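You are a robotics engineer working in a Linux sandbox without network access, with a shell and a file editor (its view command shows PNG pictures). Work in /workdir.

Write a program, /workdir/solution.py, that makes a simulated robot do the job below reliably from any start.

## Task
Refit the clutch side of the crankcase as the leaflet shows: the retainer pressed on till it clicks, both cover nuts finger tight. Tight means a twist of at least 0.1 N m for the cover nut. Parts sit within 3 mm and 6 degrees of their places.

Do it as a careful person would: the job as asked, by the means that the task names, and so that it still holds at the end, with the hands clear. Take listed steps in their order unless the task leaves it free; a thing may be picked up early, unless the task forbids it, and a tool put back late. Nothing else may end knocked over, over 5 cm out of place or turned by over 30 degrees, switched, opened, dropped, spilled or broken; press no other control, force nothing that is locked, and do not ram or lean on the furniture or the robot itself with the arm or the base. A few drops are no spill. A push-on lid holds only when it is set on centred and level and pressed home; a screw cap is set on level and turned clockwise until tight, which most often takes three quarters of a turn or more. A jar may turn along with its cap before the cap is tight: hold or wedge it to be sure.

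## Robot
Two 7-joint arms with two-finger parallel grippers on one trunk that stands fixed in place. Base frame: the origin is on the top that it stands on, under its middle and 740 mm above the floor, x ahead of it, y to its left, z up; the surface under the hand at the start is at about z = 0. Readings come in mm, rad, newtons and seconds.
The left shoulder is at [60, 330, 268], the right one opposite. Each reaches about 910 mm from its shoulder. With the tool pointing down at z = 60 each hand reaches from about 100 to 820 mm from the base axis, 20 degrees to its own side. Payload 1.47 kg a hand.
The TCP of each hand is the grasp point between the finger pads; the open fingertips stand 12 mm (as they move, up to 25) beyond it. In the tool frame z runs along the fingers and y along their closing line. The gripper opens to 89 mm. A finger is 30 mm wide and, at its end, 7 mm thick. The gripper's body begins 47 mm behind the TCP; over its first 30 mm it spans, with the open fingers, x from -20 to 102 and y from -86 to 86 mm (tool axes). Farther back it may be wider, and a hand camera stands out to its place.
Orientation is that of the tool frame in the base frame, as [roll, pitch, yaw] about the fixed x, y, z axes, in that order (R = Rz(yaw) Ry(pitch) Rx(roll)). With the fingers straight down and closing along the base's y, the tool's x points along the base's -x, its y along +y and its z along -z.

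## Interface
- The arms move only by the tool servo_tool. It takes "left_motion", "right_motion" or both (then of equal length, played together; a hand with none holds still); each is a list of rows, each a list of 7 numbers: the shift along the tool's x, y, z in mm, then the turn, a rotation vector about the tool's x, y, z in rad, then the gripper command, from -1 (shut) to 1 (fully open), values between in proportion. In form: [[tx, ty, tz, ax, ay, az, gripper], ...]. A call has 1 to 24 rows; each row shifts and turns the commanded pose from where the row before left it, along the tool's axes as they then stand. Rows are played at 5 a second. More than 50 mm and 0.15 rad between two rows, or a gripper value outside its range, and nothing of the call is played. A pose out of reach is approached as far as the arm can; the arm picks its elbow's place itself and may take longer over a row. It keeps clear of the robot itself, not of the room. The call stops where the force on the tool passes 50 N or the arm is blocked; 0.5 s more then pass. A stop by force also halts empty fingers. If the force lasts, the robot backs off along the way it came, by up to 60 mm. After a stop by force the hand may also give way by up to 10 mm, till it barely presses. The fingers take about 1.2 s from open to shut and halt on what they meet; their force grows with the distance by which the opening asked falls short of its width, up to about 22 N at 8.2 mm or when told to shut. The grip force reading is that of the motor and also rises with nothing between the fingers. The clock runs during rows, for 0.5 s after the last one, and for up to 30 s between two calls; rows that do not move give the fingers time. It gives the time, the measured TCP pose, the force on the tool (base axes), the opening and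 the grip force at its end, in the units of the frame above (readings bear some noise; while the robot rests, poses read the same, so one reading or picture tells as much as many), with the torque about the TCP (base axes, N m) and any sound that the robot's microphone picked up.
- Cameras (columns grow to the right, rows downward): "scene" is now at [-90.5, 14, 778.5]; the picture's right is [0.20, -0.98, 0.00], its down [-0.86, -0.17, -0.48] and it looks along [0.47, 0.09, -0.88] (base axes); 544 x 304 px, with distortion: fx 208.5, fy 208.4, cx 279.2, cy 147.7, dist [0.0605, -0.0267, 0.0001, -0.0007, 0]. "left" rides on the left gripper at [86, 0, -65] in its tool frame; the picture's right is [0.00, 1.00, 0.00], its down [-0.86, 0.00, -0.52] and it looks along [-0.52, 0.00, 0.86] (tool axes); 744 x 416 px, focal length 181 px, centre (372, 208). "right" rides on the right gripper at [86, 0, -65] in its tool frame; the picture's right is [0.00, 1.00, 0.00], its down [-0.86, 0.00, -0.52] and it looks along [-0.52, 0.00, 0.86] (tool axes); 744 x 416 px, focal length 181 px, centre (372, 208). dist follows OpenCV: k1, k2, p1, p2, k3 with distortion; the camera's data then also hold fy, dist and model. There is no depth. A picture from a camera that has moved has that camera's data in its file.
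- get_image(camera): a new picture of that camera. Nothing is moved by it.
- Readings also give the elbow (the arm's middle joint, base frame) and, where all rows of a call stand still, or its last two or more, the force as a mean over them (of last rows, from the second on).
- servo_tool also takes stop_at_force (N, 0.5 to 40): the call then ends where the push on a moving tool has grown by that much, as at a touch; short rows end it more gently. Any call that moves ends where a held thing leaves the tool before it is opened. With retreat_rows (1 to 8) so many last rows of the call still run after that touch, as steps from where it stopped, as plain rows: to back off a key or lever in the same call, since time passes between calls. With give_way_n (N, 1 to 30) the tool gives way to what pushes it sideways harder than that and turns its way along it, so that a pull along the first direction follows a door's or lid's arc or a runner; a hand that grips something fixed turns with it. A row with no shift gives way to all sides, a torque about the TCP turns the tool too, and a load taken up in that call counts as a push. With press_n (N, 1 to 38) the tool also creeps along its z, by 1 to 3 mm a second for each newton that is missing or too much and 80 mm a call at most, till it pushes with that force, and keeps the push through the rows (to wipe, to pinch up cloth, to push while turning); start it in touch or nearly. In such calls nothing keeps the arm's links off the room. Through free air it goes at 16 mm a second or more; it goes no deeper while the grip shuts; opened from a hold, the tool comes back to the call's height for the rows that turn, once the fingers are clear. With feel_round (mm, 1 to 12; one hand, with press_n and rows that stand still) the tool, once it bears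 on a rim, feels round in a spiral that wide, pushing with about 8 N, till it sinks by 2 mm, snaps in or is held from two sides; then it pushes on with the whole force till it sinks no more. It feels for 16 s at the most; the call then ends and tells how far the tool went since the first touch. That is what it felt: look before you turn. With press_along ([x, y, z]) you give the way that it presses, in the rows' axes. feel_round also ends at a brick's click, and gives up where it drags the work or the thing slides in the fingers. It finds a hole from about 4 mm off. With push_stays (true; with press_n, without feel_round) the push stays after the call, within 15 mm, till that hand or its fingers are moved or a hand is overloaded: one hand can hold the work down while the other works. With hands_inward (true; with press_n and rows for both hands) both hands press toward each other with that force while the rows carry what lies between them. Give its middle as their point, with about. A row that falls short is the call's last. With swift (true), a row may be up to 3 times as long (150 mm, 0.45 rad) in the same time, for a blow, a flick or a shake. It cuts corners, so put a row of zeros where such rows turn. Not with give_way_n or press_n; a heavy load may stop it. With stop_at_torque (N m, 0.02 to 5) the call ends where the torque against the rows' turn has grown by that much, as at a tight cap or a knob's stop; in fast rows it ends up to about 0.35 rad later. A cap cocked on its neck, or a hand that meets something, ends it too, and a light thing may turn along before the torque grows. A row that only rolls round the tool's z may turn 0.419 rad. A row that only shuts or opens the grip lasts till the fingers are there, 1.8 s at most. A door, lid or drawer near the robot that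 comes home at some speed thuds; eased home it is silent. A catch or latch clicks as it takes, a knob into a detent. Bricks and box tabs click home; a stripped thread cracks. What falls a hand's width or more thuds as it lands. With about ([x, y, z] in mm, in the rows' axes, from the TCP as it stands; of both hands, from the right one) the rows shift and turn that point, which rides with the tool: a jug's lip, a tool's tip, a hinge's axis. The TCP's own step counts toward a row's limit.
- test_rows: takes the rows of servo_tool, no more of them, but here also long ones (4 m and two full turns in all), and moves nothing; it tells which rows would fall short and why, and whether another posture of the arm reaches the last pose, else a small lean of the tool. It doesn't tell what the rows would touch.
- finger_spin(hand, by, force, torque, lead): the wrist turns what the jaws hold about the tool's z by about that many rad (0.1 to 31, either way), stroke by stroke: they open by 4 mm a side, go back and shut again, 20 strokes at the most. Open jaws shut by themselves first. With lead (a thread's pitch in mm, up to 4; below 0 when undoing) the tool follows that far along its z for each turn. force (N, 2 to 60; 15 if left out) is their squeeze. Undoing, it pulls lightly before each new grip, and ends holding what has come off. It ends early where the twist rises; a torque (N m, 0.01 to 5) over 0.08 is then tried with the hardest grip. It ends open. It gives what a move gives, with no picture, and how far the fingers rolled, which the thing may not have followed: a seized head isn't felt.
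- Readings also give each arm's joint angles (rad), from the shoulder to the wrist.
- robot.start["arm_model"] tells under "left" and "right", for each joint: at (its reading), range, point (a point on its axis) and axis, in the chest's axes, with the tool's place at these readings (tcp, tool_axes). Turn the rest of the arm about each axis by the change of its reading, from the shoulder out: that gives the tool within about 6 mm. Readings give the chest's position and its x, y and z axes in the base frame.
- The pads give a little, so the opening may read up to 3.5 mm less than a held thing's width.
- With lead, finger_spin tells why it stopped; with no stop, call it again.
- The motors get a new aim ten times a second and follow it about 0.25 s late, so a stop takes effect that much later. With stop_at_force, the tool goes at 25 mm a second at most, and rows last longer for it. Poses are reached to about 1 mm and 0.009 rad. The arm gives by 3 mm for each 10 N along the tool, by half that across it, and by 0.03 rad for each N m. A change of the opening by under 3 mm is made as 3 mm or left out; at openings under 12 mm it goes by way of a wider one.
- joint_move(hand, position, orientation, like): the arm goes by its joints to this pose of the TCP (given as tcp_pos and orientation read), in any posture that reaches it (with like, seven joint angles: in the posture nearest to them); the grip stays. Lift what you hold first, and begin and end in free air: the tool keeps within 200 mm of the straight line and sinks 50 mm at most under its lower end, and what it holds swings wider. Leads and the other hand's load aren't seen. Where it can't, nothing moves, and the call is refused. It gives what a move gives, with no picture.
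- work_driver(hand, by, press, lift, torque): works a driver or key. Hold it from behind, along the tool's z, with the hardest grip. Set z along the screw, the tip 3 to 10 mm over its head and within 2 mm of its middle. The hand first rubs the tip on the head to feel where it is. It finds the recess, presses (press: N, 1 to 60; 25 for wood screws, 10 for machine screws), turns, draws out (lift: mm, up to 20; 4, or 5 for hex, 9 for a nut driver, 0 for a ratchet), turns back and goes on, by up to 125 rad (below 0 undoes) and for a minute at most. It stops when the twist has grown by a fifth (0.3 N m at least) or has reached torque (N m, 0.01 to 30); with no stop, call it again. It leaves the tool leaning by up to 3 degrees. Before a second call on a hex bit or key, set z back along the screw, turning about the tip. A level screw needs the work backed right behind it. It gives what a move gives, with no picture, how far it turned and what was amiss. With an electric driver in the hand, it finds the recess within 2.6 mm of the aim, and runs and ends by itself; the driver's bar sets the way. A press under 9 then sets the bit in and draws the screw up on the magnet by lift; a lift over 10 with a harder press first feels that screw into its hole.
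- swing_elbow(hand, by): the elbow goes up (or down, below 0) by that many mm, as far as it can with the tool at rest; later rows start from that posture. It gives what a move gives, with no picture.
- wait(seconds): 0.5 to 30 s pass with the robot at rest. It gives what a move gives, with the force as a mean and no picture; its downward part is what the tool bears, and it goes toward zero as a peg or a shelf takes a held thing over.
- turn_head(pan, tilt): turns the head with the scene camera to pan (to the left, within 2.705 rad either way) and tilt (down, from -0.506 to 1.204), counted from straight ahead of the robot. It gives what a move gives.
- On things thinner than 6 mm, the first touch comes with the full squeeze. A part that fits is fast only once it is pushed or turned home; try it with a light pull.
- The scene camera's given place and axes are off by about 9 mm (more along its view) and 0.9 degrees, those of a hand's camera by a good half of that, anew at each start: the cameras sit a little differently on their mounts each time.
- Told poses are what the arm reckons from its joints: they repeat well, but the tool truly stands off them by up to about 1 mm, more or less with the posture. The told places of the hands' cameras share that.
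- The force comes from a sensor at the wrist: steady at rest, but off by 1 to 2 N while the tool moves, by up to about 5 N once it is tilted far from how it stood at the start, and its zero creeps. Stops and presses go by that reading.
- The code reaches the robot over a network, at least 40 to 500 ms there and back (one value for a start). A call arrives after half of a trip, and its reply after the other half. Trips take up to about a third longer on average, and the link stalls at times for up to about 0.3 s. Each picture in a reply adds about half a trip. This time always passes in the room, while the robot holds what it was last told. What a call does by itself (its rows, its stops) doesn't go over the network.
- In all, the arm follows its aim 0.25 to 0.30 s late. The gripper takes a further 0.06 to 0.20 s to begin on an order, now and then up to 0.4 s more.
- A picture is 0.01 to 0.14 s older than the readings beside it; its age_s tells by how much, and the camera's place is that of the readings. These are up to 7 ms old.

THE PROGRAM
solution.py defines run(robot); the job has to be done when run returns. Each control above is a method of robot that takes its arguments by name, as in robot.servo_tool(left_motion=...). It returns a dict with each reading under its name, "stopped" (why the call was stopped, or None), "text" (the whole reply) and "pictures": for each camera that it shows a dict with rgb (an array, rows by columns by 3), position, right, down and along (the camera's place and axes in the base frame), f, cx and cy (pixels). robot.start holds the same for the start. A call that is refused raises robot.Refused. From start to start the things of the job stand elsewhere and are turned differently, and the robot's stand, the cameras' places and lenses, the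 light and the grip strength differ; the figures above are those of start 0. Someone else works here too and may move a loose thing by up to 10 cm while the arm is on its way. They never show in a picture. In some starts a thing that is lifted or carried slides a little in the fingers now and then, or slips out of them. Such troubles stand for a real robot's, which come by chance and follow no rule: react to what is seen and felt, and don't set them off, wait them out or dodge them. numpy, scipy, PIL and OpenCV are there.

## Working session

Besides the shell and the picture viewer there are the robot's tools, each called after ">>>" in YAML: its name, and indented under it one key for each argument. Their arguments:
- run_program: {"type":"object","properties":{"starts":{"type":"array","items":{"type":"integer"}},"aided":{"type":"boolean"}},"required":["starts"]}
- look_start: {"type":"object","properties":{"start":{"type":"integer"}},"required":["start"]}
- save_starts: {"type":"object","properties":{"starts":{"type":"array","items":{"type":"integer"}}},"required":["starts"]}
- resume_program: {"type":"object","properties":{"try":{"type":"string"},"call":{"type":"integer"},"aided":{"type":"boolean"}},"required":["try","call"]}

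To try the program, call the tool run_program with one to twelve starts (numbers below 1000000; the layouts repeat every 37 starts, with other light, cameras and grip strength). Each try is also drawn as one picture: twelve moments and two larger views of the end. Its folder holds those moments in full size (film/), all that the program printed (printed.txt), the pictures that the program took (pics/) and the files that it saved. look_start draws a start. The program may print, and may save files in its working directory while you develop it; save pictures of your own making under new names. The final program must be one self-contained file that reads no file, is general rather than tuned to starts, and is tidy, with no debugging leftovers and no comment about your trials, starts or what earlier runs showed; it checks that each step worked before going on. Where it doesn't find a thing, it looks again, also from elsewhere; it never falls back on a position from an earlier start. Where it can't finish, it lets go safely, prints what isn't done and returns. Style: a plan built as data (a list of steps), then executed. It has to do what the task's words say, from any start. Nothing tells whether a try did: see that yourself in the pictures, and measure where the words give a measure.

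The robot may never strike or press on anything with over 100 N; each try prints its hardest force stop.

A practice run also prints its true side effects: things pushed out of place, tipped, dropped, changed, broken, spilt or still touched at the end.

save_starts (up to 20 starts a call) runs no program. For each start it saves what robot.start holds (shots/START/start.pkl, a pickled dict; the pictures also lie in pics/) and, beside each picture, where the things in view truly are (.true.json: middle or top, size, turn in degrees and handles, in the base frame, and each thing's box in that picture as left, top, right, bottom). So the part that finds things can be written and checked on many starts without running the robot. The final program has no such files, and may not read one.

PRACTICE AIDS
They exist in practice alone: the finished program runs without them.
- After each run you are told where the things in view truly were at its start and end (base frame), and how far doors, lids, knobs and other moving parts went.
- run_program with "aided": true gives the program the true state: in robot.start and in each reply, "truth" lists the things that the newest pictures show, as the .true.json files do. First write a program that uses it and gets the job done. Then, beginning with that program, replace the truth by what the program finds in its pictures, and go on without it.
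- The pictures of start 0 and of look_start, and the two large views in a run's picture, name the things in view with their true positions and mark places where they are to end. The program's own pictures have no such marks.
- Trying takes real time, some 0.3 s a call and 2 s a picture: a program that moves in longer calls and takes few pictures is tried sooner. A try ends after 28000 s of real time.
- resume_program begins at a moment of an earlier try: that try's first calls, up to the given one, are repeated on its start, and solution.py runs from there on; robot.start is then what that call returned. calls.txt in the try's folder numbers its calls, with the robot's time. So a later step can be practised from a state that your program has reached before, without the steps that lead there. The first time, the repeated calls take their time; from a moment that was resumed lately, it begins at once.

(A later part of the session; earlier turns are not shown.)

```bash
cd /workdir/dev; cat p4_hand.py p5_room.py
```

```text
from p3_vision import *
#---
# ---------------------------------------------------------------- the hands

FULL_OPENING = 89.0
WRIST_BACK, WRIST_ASIDE = 247.0, 76.0        # from the TCP to the wrist's middle
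WRIST_NEAR, WRIST_FAR = 118.0, 643.0         # from the shoulder to the wrist's middle
UPPER_ARM, FOREARM, ELBOW_BULK = 297.0, 351.0, 130.0
FOREARM_DROOP = 0.222                        # of the forearm's axis, from the line elbow to wrist
MOST_TURN = 2.8                              # of the camera, from the arm's outer side


class Mishap(Exception):
    """Something did not go as meant; the step starts afresh."""


class Lost(Mishap):
    """A thing could not be found anywhere."""


def pointing_down(at, yaw, lean=0.0):
    """A tool pose with the camera on the side `yaw`; a lean above 0 lifts the camera."""
    return frame(at, UP * yaw) @ frame(turn=(0, -lean, 0)) @ np.diag((1.0, -1.0, -1.0, 1.0))


class Hand:
    def __init__(self, robot, name, screens):
        self.robot, self.name, start = robot, name, robot.start
        self.sense = 1 if name == "left" else -1         # the arms' joints count as mirror images
        chest = frame(start["chest position"], np.transpose(start["chest axes"]))
        self.shoulder = carry(chest, start["arm_model"][name]["point"][1])
        self.eye, self.grey, self.offset = np.eye(4), np.zeros(3), np.zeros(3)
        self.asked, self.load = FULL_OPENING, None
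        self.wall = None                     # a pose on the wall, with y pointing into it
        self.screens = screens               # by name: the shapes, with poses, that block the view
        self.note(start)
        self.first_bearing = self.state()[1]

    def note(self, reply):
        def reading(what):
            return np.array(reply[f"{self.name}_{what}"], float)

        turn = Rotation.from_euler("xyz", reading("orientation")).as_matrix()
        self.pose = frame(reading("tcp_pos") + self.offset, turn)
        self.opening, self.force = float(reading("gripper_width")), reading("wrist_force")
        self.elbow, self.joints, self.reply = reading("elbow"), reading("joint angles"), reply

    def look(self):
        """A new picture; the camera's place also tells the tool's pose most exactly."""
        shot = Shot(self, self.robot.get_image(camera=self.name)["pictures"][self.name], self.opening)
        self.offset += shot.tool[:3, 3] - self.pose[:3, 3]
        self.pose = shot.tool
        shot.screens = list(self.screens.values())
        if self.load:
            shot.screens.append((self.load.part.shape, self.pose @ self.load.held))
        return shot

    def to_arm(self, poses):
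        """Poses as the arm sees them: radius, bearing and height from the shoulder's axis,
        the camera's turn from the outer side, and the tool's lean outward and sideways."""
        out = poses[..., :3, 3] - self.shoulder
        bearing = np.arctan2(out[..., 1], out[..., 0])
        x, z = poses[..., :3, 0], poses[..., :3, 2]
        level = x[..., :2] + z[..., :2] * x[..., 2:] / (1.000001 - z[..., 2:])
        turn = wrap(np.arctan2(level[..., 1], level[..., 0]) - bearing)
        lean, way = np.arccos(np.clip(-z[..., 2], -1, 1)), np.arctan2(z[..., 1], z[..., 0]) - bearing
        return np.stack([norm(out[..., :2]), bearing, poses[..., 2, 3], turn,
                         lean * np.cos(way), lean * np.sin(way)], -1)

    def from_arm(self, state):
        radius, bearing, z, turn, outward, sideways = state
        local = frame((radius, 0, z), (sideways, -outward, 0)) @ pointing_down((0, 0, 0), turn)
        return frame((*self.shoulder[:2], 0), UP * bearing) @ local

    def wrist(self, poses):
        along = poses[..., :3, 2]
        on_axis = poses[..., :3, 3] - WRIST_BACK * along
        inward = (self.shoulder - poses[..., :3, 3]) * (1, 1, 0)
        aside = inward + (along - UP) * (inward * along).sum(-1, keepdims=True) / (along[..., 2:] - 1)
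        return on_axis + WRIST_ASIDE * aside / norm(aside)[..., None]

    def posture(self, poses):
        """With the elbow upright: its room from the wall, and the sine of the wrist's bend."""
        out = self.wrist(poses) - self.shoulder
        span, level = norm(out), norm(out[:, :2])
        rise = np.arctan2(out[:, 2], level) + np.arccos(
            np.clip((UPPER_ARM ** 2 + span ** 2 - FOREARM ** 2) / (2 * UPPER_ARM * span), -1, 1))
        ahead, forward = UPPER_ARM * np.cos(rise), out * (1, 1, 0) / level[:, None]
        slope = np.arctan2(out[:, 2] - UPPER_ARM * np.sin(rise), level - ahead) - FOREARM_DROOP
        bend = (poses[:, :3, 2] * forward).sum(1) * np.sin(slope) - poses[:, 2, 2] * np.cos(slope)
        return self.room_at(self.shoulder + forward * ahead[:, None]), bend

    def room_at(self, elbow):
        return -carry(inverse(self.wall), elbow)[..., 1] - ELBOW_BULK

    def strain(self, poses):
        """About 0 for poses that the arm takes with ease, infinite for those out of reach."""
        span, turn = norm(self.wrist(poses) - self.shoulder), np.abs(self.to_arm(poses)[..., 3])
        room, bend = self.posture(poses)
        cost = (np.maximum(190 - span, 0) / 70 + np.maximum(138 - span, 0) / 20 + np.maximum(span - 610, 0) / 50
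                + 0.5 * (turn / MOST_TURN) ** 2 + 4 * np.maximum(0.33 - bend, 0))
        fits = (span > WRIST_NEAR) & (span < WRIST_FAR) & (turn < MOST_TURN) & (room > 5) & (bend > 0.12)
        return np.where(fits, cost, np.inf)

    def state(self):
        """The present pose as the arm sees it, with the camera's turn counted as the wrist has it."""
        state, turn = self.to_arm(self.pose), self.sense * self.joints[6]
        state[3] = turn + wrap(state[3] - turn)
        return state

    def swing(self, end, tuck=None, step=30.0):
        """Poses from here to another round the shoulder, so the wrist never winds up.
        `tuck` gives a radius, and perhaps a turn of the camera, to keep on the way."""
        states = [self.state(), self.to_arm(end)]
        if tuck:
            states[1:1] = [np.array([tuck[0], state[1], max(state[2], 230), (*tuck, state[3])[1], 0, 0])
                           for state in states]
        poses = [self.pose]
        for a, b in zip(states, states[1:]):
            change = np.abs(b - a)
            length = norm(np.array([change[0], change[1] * max(a[0], b[0]), change[2]]))
            turn = abs(b[1] + b[3] - a[1] - a[3]) + norm(change[4:]) + change[1] * max(norm(a[4:]), norm(b[4:]))
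            count = int(max(length / step, turn / 0.135)) + 1
            poses += [self.from_arm(a + (b - a) * (k + 1) / count) for k in range(count)]
        return np.array(poses)

    def rows(self, poses):
        poses = [self.pose] + list(poses)
        steps = [inverse(a) @ b for a, b in zip(poses, poses[1:])]
        grip = float(np.clip(2 * self.asked / FULL_OPENING - 1, -1, 1))
        return [[*map(float, step[:3, 3]), *map(float, rotvec(step)), grip] for step in steps]

    def can_follow(self, poses):
        if poses is None or any(ease.min() < min(ease[0], 0) for ease in self.posture(np.array([self.pose, *poses]))):
            log("  no route" if poses is None else "  bad posture")  #dbg
            return False
        picked = np.unique(np.linspace(0, len(poses) - 1, 23).round().astype(int))
        try:
            reply = self.robot.test_rows(**{self.name + "_motion": self.rows([poses[k] for k in picked])})
        except self.robot.Refused:
            return False
        if "every row is in reach" not in reply["text"]: log("  test_rows", self.to_arm(poses[-1]), self.joints, reply["text"][:200].replace("\n", " "))  #dbg
        return "every row is in reach" in reply["text"]

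    def play(self, poses, rest=1, **options):
        """Runs through the poses and rests for some rows. Tells whether it got to the end."""
        poses = list(poses) or [self.pose]
        rows = self.rows(poses + poses[-1:] * rest)
        for first in range(0, len(rows), 24):
            self.note(self.robot.servo_tool(**{self.name + "_motion": rows[first:first + 24]}, **options))
            if self.load and not self.holds():
                raise Mishap("it slipped out of the fingers")
            if self.reply["stopped"] or "out of reach" in self.reply["text"]:
                return False
        return norm(self.pose[:3, 3] - poses[-1][:3, 3]) < 8 and np.abs(self.pose - poses[-1])[:3, :3].max() < 0.06

    def follow(self, poses, rest):
        """Plays a route; where the elbow can reach the wall, bit by bit and with an eye on it."""
        while self.room_at(self.shoulder) < UPPER_ARM:
            if self.room_at(self.elbow) < min(self.posture(self.pose[None])[0][0] - 10, 45):
                self.raise_elbow(0)
            room = self.room_at(self.elbow)
            count = max(int(room / 25), 1)
            if count >= len(poses):
                break
            if not self.play(poses[:count], 0) or self.room_at(self.elbow) < min(room, 0):
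                log("  elbow at the wall", room, self.room_at(self.elbow))  #dbg
                return False
            poses = poses[count:]
        return self.play(poses, rest)

    def holds(self):
        return self.opening > self.load.width - 5 and "left the tool" not in self.reply["text"]

    def move(self, end, step=30.0, rest=1, **options):
        return self.play(straight(self.pose, end, step), rest, **options)

    def rise(self, by, **options):
        return self.move(shifted(self.pose, UP * by), **options)

    def sink(self, end, step=1.5, force=4.0):
        """Goes gently down to a pose. Tells whether it got there without a touch."""
        return self.pose[2, 3] < end[2, 3] or self.move(end, step, stop_at_force=force)

    def set_opening(self, opening):
        self.asked = min(opening, FULL_OPENING)
        if not self.play([]):
            self.play([])

    def raise_elbow(self, slack):
        """Brings the elbow back over the arm if it has swung out to the side."""
        across = np.cross(self.wrist(self.pose) - self.shoulder, UP)
        if abs((self.elbow - self.shoulder) @ across) > slack * norm(across):
            log("  raise elbow", self.joints, self.room_at(self.elbow))  #dbg
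            self.note(self.robot.swing_elbow(hand=self.name, by=150))
            log("  raised", self.joints, self.room_at(self.elbow))  #dbg

    def wrist_flipped(self):
        return abs(self.joints[4]) > 1.9 or self.joints[5] < -0.1

    def wound_up(self):
        return abs(self.joints[2]) > 2.0 or self.wrist_flipped()

    def unwind(self, pose):
        """Goes by the joints to a pose high over the bench, in the plainest posture."""
        like = [float(-self.sense * self.to_arm(pose)[1]), -0.2, 0, 1.7, 0, 1.7, 0]
        self.note(self.robot.joint_move(hand=self.name, position=pose[:3, 3].tolist(), like=like,
                                        orientation=Rotation.from_matrix(pose[:3, :3]).as_euler("xyz").tolist()))
        log("  unwound", self.joints)  #dbg


def straight(start, end, step=30.0):
    shift, turn = end[:3, 3] - start[:3, 3], rotvec(end[:3, :3] @ start[:3, :3].T)
    count = int(max(norm(shift) / step, norm(turn) / 0.135)) + 1
    return [nudged(start, np.r_[shift, turn] * (k + 1) / count) for k in range(count)]
from p4_hand import *
#---
# ---------------------------------------------------------------- keeping clear

CELL, CORNER, CELLS = 2.0, np.array([-400.0, -1200.0]), (800, 1200)
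MARGINS = (2, 5, 10, 15, 22)                 # by which obstacles are widened, level by level
LOWEST_FLIGHT, TOO_TALL = 42.0, 400.0


def finger_points(opening):
    profile = ((0, 0), (3.5, 0), (7, 0), (7, 8), (12, 17), (12, 28), (20, 38), (0, 10), (0, 22))
    return np.array([(x, side * (opening / 2 + out), tip_reach(opening) - back)
                     for x in np.linspace(-15, 15, 9) for side in (1, -1) for out, back in profile])


def body_points(opening):
    half, tip = opening / 2, tip_reach(opening)
    links = [(x, side * (half + out), tip - back) for x in (-16, 0, 16) for side in (1, -1)
             for out, back in ((12, 46), (26, 54), (36, 62))]
    body = [(x, y, z) for xs, z in (((-20, 0, 20), -46), ((-38, 38), -76), ((-38, 38), -125))
            for x in xs for y in np.linspace(-54, 54, 7)]
    camera = [(x, y, z) for x, z in ((44, -47), (64, -47), (84, -47), (102, -47), (106, -70), (106, -95))
              for y in (-26, -9, 9, 26)]
    wrist = [(x, y, z) for x, y in polygon(48, 8) for z in (-170, -215, -260)]
    return np.array(links + body + camera + wrist)


def carry_all(poses, points):
    return points @ poses[:, :3, :3].transpose(0, 2, 1) + poses[:, None, :3, 3]


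class Room:
    """What stands where on the bench, kept as maps of height."""

    def __init__(self, things=()):
        self.things, self._maps = dict(things), {}

    def put(self, name, shape, pose):
        self.things[name], self._maps = (shape, pose), {}

    def remove(self, name):
        if self.things.pop(name, None):
            self._maps = {}

    def without(self, *names):
        return Room({name: thing for name, thing in self.things.items() if name not in names})

    def map(self, level):
        if None not in self._maps:
            solids = [carry(pose, [(*corner, z) for corner in corners for z in (foot, top)])
                      for shape, pose in self.things.values() for corners, foot, top in shape.solids]
            heights = self._maps[None] = np.zeros(CELLS, np.float32)
            for points in sorted(solids, key=lambda points: points[:, 2].max()):
                hull = cv2.convexHull(np.round((points[:, 1::-1] - CORNER[::-1]) / CELL * 16).astype(np.int32))
                cv2.fillConvexPoly(heights, hull, float(points[:, 2].max()), shift=4)
        if level not in self._maps:
            self._maps[level] = cv2.dilate(self._maps[None], disc(MARGINS[level] / CELL))
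        return self._maps[level]

    def height(self, points, level=None):
        cell = np.clip(np.rint((points[..., :2] - CORNER) / CELL).astype(int), 0, np.subtract(CELLS, 1))
        return self.map(level)[cell[..., 0], cell[..., 1]]

    def gap(self, points, level):
        return (points[..., 2] - self.height(points, level)).min(-1)

    def headroom(self, hand, poses, opening, level, wide):
        """How far the hand could sink from each pose before it meets something: the fingers
        with the margin of one level, the rest of the hand and its arm with a wider one."""
        wrist = hand.wrist(poses)[:, None]
        centres = wrist + np.linspace(0, 0.6, 5)[:, None] * (hand.shoulder - wrist)
        ball = np.r_[np.c_[polygon(45, 8), np.full(8, -25)], [(0, 0, -50)]]
        arm = (centres[:, :, None] + ball).reshape(len(poses), 5 * len(ball), 3)
        bulk = np.concatenate([carry_all(poses, body_points(opening)), arm], 1)
        return np.minimum(self.gap(carry_all(poses, finger_points(opening)), level), self.gap(bulk, wide) - 2)

    def effort(self, hand, poses, openings, least):
        """How hard it is to work at each pose: infinite with less than the least headroom."""
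        efforts = hand.strain(poses)
        for some in np.array_split(np.flatnonzero(np.isfinite(efforts)), len(poses) // 400 + 1):
            tight, roomy = (np.min([self.headroom(hand, poses[some], opening, *levels) for opening in openings], 0)
                            for levels in ((0, 1), (1, 3)))
            efforts[some] += np.where(tight > least, np.clip(-roomy / 4, 0, 1.2) + np.maximum(-tight / 5, 0), np.inf)
        return efforts

    def lift_for(self, hand, poses, opening):
        """How much higher each pose has to be to be passed through at speed."""
        points = finger_points(opening)
        gap = self.headroom(hand, poses, opening, 3, 4)
        if hand.load:
            outline = carry(hand.load.held, hand.load.part.hull)
            gap = np.minimum(gap, self.gap(carry_all(poses, outline), 4))
            points = np.vstack([points, outline])
        return np.maximum(np.maximum(16 - gap, LOWEST_FLIGHT - carry_all(poses, points)[..., 2].min(1)), 0)

    def route(self, hand, end, opening=None):
        """Poses that lead up, across and down to `end`, no higher than need be."""
        openings = {hand.opening, hand.opening if opening is None else opening}
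        turn = np.copysign(1.6, hand.state()[3] + hand.to_arm(end)[3])
        for tuck in (None, (180,), (175, turn), (175, -turn)):
            poses = hand.swing(end, tuck)
            lift = np.max([self.lift_for(hand, poses, each) for each in openings], 0)
            if lift.max() < TOO_TALL:
                break
        else:
            return None
        way = np.r_[0, np.cumsum(norm(np.diff(poses[:, :2, 3], axis=0)) + 8)]
        poses[:, 2, 3] = (poses[:, 2, 3] + lift - 0.6 * np.maximum(np.abs(way - way[:, None]) - 20, 0)).max(1)
        corners = [hand.pose, *poses, end]
        return [pose for a, b in zip(corners, corners[1:]) if np.abs(a - b).max() > 1e-6
                for pose in straight(a, b, 40.0 if abs(a[2, 3] - b[2, 3]) < 30 else 30.0)] or [end]

    def travel(self, hand, end, opening=None, rest=1):
        """Goes to a pose in free air; the fingers take the new opening on the way."""
        route = self.route(hand, end, opening)
        if opening is not None:
            hand.asked = min(opening, FULL_OPENING)
        if route is None:
            raise Mishap("no way leads there")
        if not hand.follow(route, rest):
            raise Mishap(hand.reply["stopped"] or "the arm could not get there")
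        if rest:
            hand.raise_elbow(70)
        if hand.wrist_flipped():
            log("  wound", hand.joints, hand.to_arm(hand.pose))  #dbg
            raise Mishap("the wrist has flipped over")

    def regroup(self, hand, bearing):
        """Brings the arm to its plainest posture: as far as it can by rows, then by its joints."""
        pose = hand.from_arm([400, bearing, 460, 0, 0, 0])
        route = self.route(hand, pose)
        if hand.wrist_flipped() or not (hand.can_follow(route) and hand.follow(route, 1)):
            hand.rise(max(380 - hand.pose[2, 3], 0))
        if hand.pose[2, 3] > 230:
            hand.unwind(pose)


def disc(radius):
    ticks = np.arange(-int(radius), int(radius) + 1)
    return (np.hypot(ticks, ticks[:, None]) <= radius + 0.3).astype(np.uint8)
```

```bash
cd /workdir/dev; cat p8_bench.py p9_grip.py
```

```text
from p7_find import *
#---
# ---------------------------------------------------------------- the work place

POLE = Shape(1).rod(32, 0, 900, flanks=False).rod(55, 0, 60, flanks=False)
ARM_FOOT = Shape(1).rod(66, 0, 30, flanks=False).rod(56, 30, 190, flanks=False)
IDLE_ARM = Shape(1).rod(66, 0, 30, flanks=False).rod(56, 30, 900, flanks=False)
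WALL = Shape(1).block(rectangle(-1500, 1500, -15, 300), 0, 2000)
SURVEY = (-350, -240, -120, 10, 140, 270, 400)       # along the crankcase's x
SURE = 0.34                                          # the likeness of a part that is really there


class Bench:
    """What is known of the work place, and the looking that keeps it up to date."""

    def __init__(self, robot):
        self.screens = {}
        self.hands = [Hand(robot, name, self.screens) for name in ("left", "right")]
        self.worker = self.helper = None     # the hand nearer to the crankcase, and the other one
        self.hand = None                     # the one of the two that is not parked
        self.case = self.green = self.view = None
        self.room = Room()                   # all that the hand has to keep clear of
        self.ground = Room()                 # all that a part can lie on
        self.loose = {}                      # by step: the pose of the part that waits for it
        self.room.put("pole", POLE, np.eye(4))

    def fix(self, name, bulk, pose, screen=None):
        self.room.put(name, bulk, pose)
        self.ground.put(name, bulk, pose)
        if screen:
            self.screens[name] = screen, pose

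    def lay(self, step, pose):
        """Notes where the step's part lies loose; None if it is in the hand or lost."""
        self.room.remove(step)
        self.ground.remove(step)
        self.screens.pop(step, None)
        self.loose.pop(step, None)
        if pose is not None:
            self.loose[step] = pose
            self.room.put(step, step.part.shape, pose)

    def find_case(self, robot):
        """Finds the crankcase, and picks the hand that is nearer to it."""
        shots = [Shot(hand, robot.start["pictures"][hand.name], hand.opening) for hand in self.hands]
        for turn in (1.2, -1.2, 0, None):
            score, self.case = max(map(find_crankcase, shots), key=lambda match: match[0])
            if score > 0.4:
                break
            if turn is None:
                raise Mishap("the crankcase is not in sight")
            for hand in self.hands:
                hand.play(hand.swing(hand.from_arm([380, hand.state()[1], 460, turn, 0, 0])), 2)
            shots = [hand.look() for hand in self.hands]
        self.worker, self.helper = sorted(self.hands, key=lambda hand: norm(hand.shoulder - self.case[:3, 3]))
        self.hand, (_, bearing, _, turn, _, _) = self.worker, self.helper.state()
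        self.helper.play(self.helper.swing(self.helper.from_arm([230, bearing, 620, turn, 0, 0]), step=44))
        self.worker.wall = self.helper.wall = find_wall(self.case, shots)
        self.room.put("wall", WALL, self.worker.wall)
        self.room.put("case", crankcase_bulk(), self.case)
        return [shot for shot in shots if shot.hand is self.worker]

    def work_with(self, hand):
        """Parks the other arm, stretched upward, if that one was at work."""
        idle = self.hand
        if idle is not hand:
            aside = idle.sense * np.array([1.0, 0.6, 0.2]) if idle is self.worker else []
            poses = [idle.from_arm([230, bearing, 620, 0, 0, 0]) for bearing in (*aside, idle.first_bearing)]
            pose = next((pose for pose in poses if idle.can_follow(self.room.route(idle, pose))), poses[-1])
            self.room.travel(idle, pose)
        self.hand = hand
        for each in self.hands:
            self.room.put(each.name, ARM_FOOT if each is hand else IDLE_ARM, frame(each.shoulder * (1, 1, 0)))

    def measure_case(self):
        """Pictures of the crankcase from three sides, which give its pose and the camera's."""
        hand, middle = self.hand, carry(self.case, (50, 0, 0))
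        for height, spread in ((230, 1.9), (250, 1.5)):
            shots = []
            for turn in np.array([spread, 0, -spread]) * (np.sign(hand.state()[3]) or 1):
                yaw = heading(middle - hand.shoulder) + turn
                pose = camera_at(middle + (50 * np.cos(yaw), 50 * np.sin(yaw), height), yaw, 0)
                if not shots:
                    self.room.travel(hand, frame((*pose[:2, 3], 350), pose[:3, :3]), rest=0)
                self.room.travel(hand, pose, rest=2)
                shots.append(hand.look())
            case = calibrate(hand, self.case, shots)
            log("cal", [agreement(CASE, case, [shot])[0] for shot in shots])  #dbg
            if min(agreement(CASE, case, [shot])[0] for shot in shots) > 0.45:
                self.case = case
                return shots
            hand.eye = np.eye(4)
        raise Mishap("the crankcase could not be measured")

    def get_to_know(self, robot, steps):
        """Finds the fixed things, and a likely place for each step's part."""
        first = self.find_case(robot)
        hand, shots = self.hand, self.measure_case()
        hand.grey = grey_tint(self.case, shots)
        self.green = bench_tint(self.case, shots)
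        self.fix("case", crankcase_bulk(), self.case, CASE)
        leaflet = find_leaflet(self.case, shots + first)[1]
        self.room.put("leaflet", leaflet_bulk(), leaflet)
        self.screens.update(leaflet=(PAGE_EDGES, leaflet @ ON_STAND), pole=(POLE, np.eye(4)))
        self.screens.update({each.name: (ARM_FOOT, frame(each.shoulder * (1, 1, 0))) for each in self.hands})
        self.work_with(hand)
        for shot in shots:
            shot.screens = list(self.screens.values())
        self.view = self.survey(1, shots)
        for k, outline in enumerate(self.view.boards()):
            self.fix(("board", k), Shape(1).block(outline, 0, 10), np.eye(4))
        for part in PARTS:
            waiting = [step for step in steps if step.part is part]
            most = 7 if part is NUT else 1 if part.oblong else 3
            for step, pose in zip(waiting, self.sightings(self.view, part, self.room, most)):
                self.lay(step, pose)
                log("seen", step.name, self.say(pose))  #dbg

    def say(self, pose):  #dbg
        pose = inverse(self.case) @ pose  #dbg
        return "%s tilt %.1f yaw %.1f" % (pose[:3, 3].round(1), np.degrees(tilt_of(pose)), np.degrees(heading(pose[:3, 0])))  #dbg
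  #dbg
    def survey(self, side, shots=()):
        spots = [carry(self.case, (x, 110 * side * (-1) ** k, 0)) for k, x in enumerate(SURVEY)]
        return self.look_over(spots, 270, shots)

    def look_over(self, spots, height, shots=()):
        shots = list(shots) + [overview(self.hand, self.room, spot, height) for spot in spots]
        return TopView(self.case, self.ground, self.green, [shot for shot in shots if shot])

    def sightings(self, view, part, taken, most):
        spots = [spot for spot in view.spots(part, taken, self.ground) if not self.is_fixture(part, spot[1])]
        return [pose for pose in view.sightings(part, spots[:most], self.ground)
                if not self.is_fixture(part, carry(pose, part.middle))]

    def leads(self, part, last):
        """Places to look for a part at: where it last was, near there, then anywhere."""
        def sighted(view, most):
            taken = self.room.without(*[step for step in self.loose if step.part.small])
            return [carry(pose, part.middle) for pose in self.sightings(view, part, taken, 2 * most)[:most]]

        def combed(view, around, radius):
            support = Room({name: thing for name, thing in self.room.things.items()
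                            if name in self.ground.things or name in self.loose and not name.part.small})
            weak = []
            for score, pose in view.comb(part, around, radius, support) if part is not COVER else ():
                middle = carry(pose, part.middle)
                if score > 0.15: log("  comb", round(score, 2), self.say(pose))  #dbg
                if score > SURE and not self.is_fixture(part, middle):
                    yield middle
                elif score > 0.15 and not self.is_fixture(part, middle):
                    weak.append((score, middle))
            yield from (middle for _, middle in sorted(weak, key=lambda match: -match[0])[:2])

        most = 4 if part.small else 2
        if last is not None:
            spot = carry(last, part.middle)
            yield spot
            view = self.look_over(np.c_[polygon(75, 3, spot[:2]), np.zeros(3)], 170 + 0.4 * spot[2])
            yield from sighted(view, most // 2)
            yield from combed(view, spot, 100)
            yield from sighted(view, most)
        yield from sighted(self.view, most)
        self.view = self.survey(-1)
        yield from sighted(self.view, 2 * most)
        view = self.look_over(carry(self.case, np.c_[BASE_PLATE * (0.8, 1.3), np.zeros(4)]), 190)
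        yield from combed(view, carry(self.case, (45, 0, 0)), 170)
        self.view = self.survey(1)
        yield from sighted(self.view, 2 * most)

    def is_fixture(self, part, spot):
        """Whether what looks like a small part is a bolt, a fitted nut or a piece of an arm's foot."""
        heads = [pose[:3, 3] for shape, pose in self.ground.things.values() if shape is NUT.shape]
        heads += list(carry(self.case, np.c_[BOLTS, np.zeros(4)]))
        places = [(head, 9) for head in heads] + [(hand.shoulder, 95) for hand in self.hands]
        return part.small and any(norm((spot - place)[:2]) < radius for place, radius in places)

    def is_bare_pad(self, part, pose, shots):
        """Whether what looks like the side plate is the pad itself, whose slot the plate would hide."""
        on_pad = part is PLATE and norm(pose[:3, 3] - carry(self.case, (90, 0, 72))) < 28
        return on_pad and agreement(PAD_SLOT, self.case, shots, square_of_shifts(1, 0.5)).max() > 0.35

    def inspect(self, part, spot):
        """The part's pose and the close pictures that show it, or None if it is not at the spot."""
        shots, reach, sure = [], max(9, part.reach / 3), SURE + 0.1 * part.oblong
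        score, pose = 0, None
        while len(shots) < 2 and (shot := close_up(self.hand, self.room, spot, shots, 165 if part is COVER else 115)):
            shots.append(shot)
            score, pose = match_part(part, spot, shots, self.ground, reach)
            log("  inspect", part.name, round(score, 2), round(likeness(part, pose, [shot]), 2), self.say(pose))  #dbg
            if score < 0.55 * sure or likeness(part, pose, [shot]) < 0.4 * score:
                return None
        if score < sure or self.is_bare_pad(part, pose, shots):
            return None
        spot = carry(pose, part.middle)
        rivals = [other for other in PARTS if other is not part and other.small and part.small]
        if any(match_part(other, spot, shots, self.ground, 4.5)[0] > score for other in rivals):
            log("  rival")  #dbg
            return None
        return None if self.is_fixture(part, spot) else (pose, shots)

    def locate(self, step):
        """The pose of a part for the step, with the close pictures that show it."""
        part, last, empty = step.part, self.loose.get(step), []
        self.lay(step, None)
        for spot in self.leads(part, last):
            if sum(norm(spot - tried) < 8 for tried in empty) > 1:
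                continue
            self.lay(step, part.resting(spot - UP * part.middle[2], np.eye(3) if last is None else last[:3, :3]))
            found = self.inspect(part, spot)
            self.lay(step, None)
            if found:
                for other, pose in list(self.loose.items()):
                    if other.part.small and norm(carry(pose, other.part.middle) - carry(found[0], part.middle)) < 10:
                        self.lay(other, last if other.part is part else None)
                self.lay(step, found[0])
                return found
            empty.append(spot)
        self.lay(step, last)
        raise Lost(f"the {part.name} is nowhere to be seen")
from p8_bench import *
#---
# ---------------------------------------------------------------- how to grip

LEAST_LEAN, MOST_LEAN = -0.6, 1.15           # of the tool, at the bench
LEVEL = 0.05                                 # a part that tilts less than this counts as level
DETOUR = 4.0                                 # the cost of setting a part down to grip it anew
JAW_PLAY = 14.0                              # by which the open fingers are wider than the part


@dataclass(eq=False)
class Load:
    part: Part
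    held: np.ndarray                         # the part's pose in the tool's frame
    width: float

    def lean(self):
        """The tool's lean, within its limits, at which the part is nearest to level."""
        lean = self.part.righting(np.arctan2(self.held[0, 2], -self.held[2, 2]))
        return float(np.clip(lean, LEAST_LEAN, MOST_LEAN))


@dataclass(eq=False)
class Grip:
    held: np.ndarray
    width: float                             # of the part where the fingers meet it
    opening: float                           # of the fingers before they close
    spare: float                             # how much higher the fingers would still hold it
    direct: bool                             # whether the part can go straight to its seat


def bite(part, leans, asides, depths):
    """For each grip: the share of the part's flank between the pads, and whether they reach its skirt."""
    half, foot, top = part.flanks
    radius, rim = part.skirt

    def covered(across, up, margin):
        x = np.outer(np.cos(leans), across) + np.outer(np.sin(leans), up) - asides[:, None]
        z = np.outer(np.sin(leans), across) - np.outer(np.cos(leans), up) - depths[:, None]
        return (np.abs(x) < 15 + margin) & (z < margin)

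    across, up = np.meshgrid(np.linspace(-half, half, 5), (np.arange(10) - 4.5) / 10 * (top - foot))
    chord = np.linspace(-1, 1, 9) * np.sqrt(max(radius ** 2 - part.width ** 2 / 4, 0))
    skirt = covered(chord, np.full(9, rim - (foot + top) / 2), 0.9).any(1) & (radius > 0)
    return covered(across.ravel(), up.ravel(), 0).mean(1), skirt


def grips_on(part, pose):
    """Tool poses in the part's frame that grip its flanks, with their widths, spare depths and costs."""
    half, foot, top = part.flanks
    tilted = tilt_of(pose) > LEVEL
    free = not part.closing or (tilted and part.small)
    ways = heading(pose[2]) * tilted + np.arange(12) * np.pi / 12 if free else part.closing
    turns = [(way + side, lean) for way in ways for side in (np.pi / 2, -np.pi / 2) for lean in np.arange(-18, 24) * 0.15]
    frames = np.array([pointing_down(UP * (foot + top) / 2, *turn) for turn in turns])
    world = pose @ frames
    lean, roll = np.arctan2(world[:, 2, 0], -world[:, 2, 2]), np.abs(world[:, 2, 1])
    usable = np.flatnonzero((lean > LEAST_LEAN - 0.01) & (lean < MOST_LEAN) & (roll < (0.55 if part.oblong else 0.2)))
    k, aside, depth = np.reshape(np.meshgrid(usable, (0, -5, 5, -10, 10), np.arange(-3, 11.0)), (3, -1))
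    k = k.astype(int)
    against = np.array(turns)[k, 1]
    share, skirt = bite(part, against, aside, depth)
    spare = sum(bite(part, against, aside, depth - less)[0] > 0.25 for less in range(1, 8))
    widths = np.where(skirt, 2 * part.skirt[0], part.width)
    righting = part.righting(against)
    costs = (3 * (1 - share) + np.abs(aside) / 8 + 1.2 * np.abs(lean[k]) + 4 * roll[k] + 2 * skirt
             + 8 * np.abs(righting - np.clip(righting, LEAST_LEAN, MOST_LEAN))
             + 0.1 * np.abs(depth - (top - foot) / 2 - 1.5) + 0.8 * np.maximum(5.5 - depth - (top - foot) / 2, 0))
    keep = (share > 0.25) & (widths < 70)
    grips = frames[k][keep]
    tips = np.array([tip_reach(width) for width in widths[keep]])
    grips[:, :3, 3] += grips[:, :3, 0] * aside[keep, None] + grips[:, :3, 2] * (depth[keep] - tips)[:, None]
    return grips, widths[keep], spare[keep], costs[keep]


def touches_on(top):
    """Poses at which the shut fingertips rest on a point, with their costs."""
    tools, costs = [], []
    for yaw, lean, roll in product(np.arange(36) * np.pi / 18, np.arange(-3, 7) * 0.2, np.arange(-2, 3) * 0.2):
        tool = pointing_down(top, yaw, lean) @ frame(turn=(roll, 0, 0))
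        for x in [-15 * np.sign(lean)] if lean else (0, -11, 11):
            tools.append(shifted(tool, -tool[:3, :3] @ (x, -7 * np.sign(roll and tool[2, 1]), tip_reach(0))))
            costs.append(abs(x) / 15 + abs(lean) + 3 * abs(roll))
    return np.array(tools), np.array(costs)


def pulls_for(part, pose, room, hand):
    """Level shifts along which the part can be dragged, those that end most in the open first."""
    pulls = np.array([(*pull, 0) for length in (25, 45, 80) for pull in polygon(length, 16)])
    way = carry(pose, part.corners) + np.linspace(0.2, 1, 9)[:, None, None, None] * pulls[:, None]
    climb = np.maximum(room.height(way) - way[..., 2] - 2, 0).mean((0, 2))
    ends = carry(pose, part.middle) + pulls[:, None] + ring_of(part.size[1] / 2 + 12, 0)
    walled = np.minimum(room.height(ends, 3), 50).mean(1)
    cramped = np.maximum(150 - norm((ends.mean(1) - hand.shoulder)[:, :2]), 0)
    costs = np.where((climb < 0.7) & (cramped < 50), walled / 10 + norm(pulls) / 100 + 4 * climb + cramped / 15, np.inf)
    return pulls[np.argsort(costs)[:np.isfinite(costs).sum()]]
```

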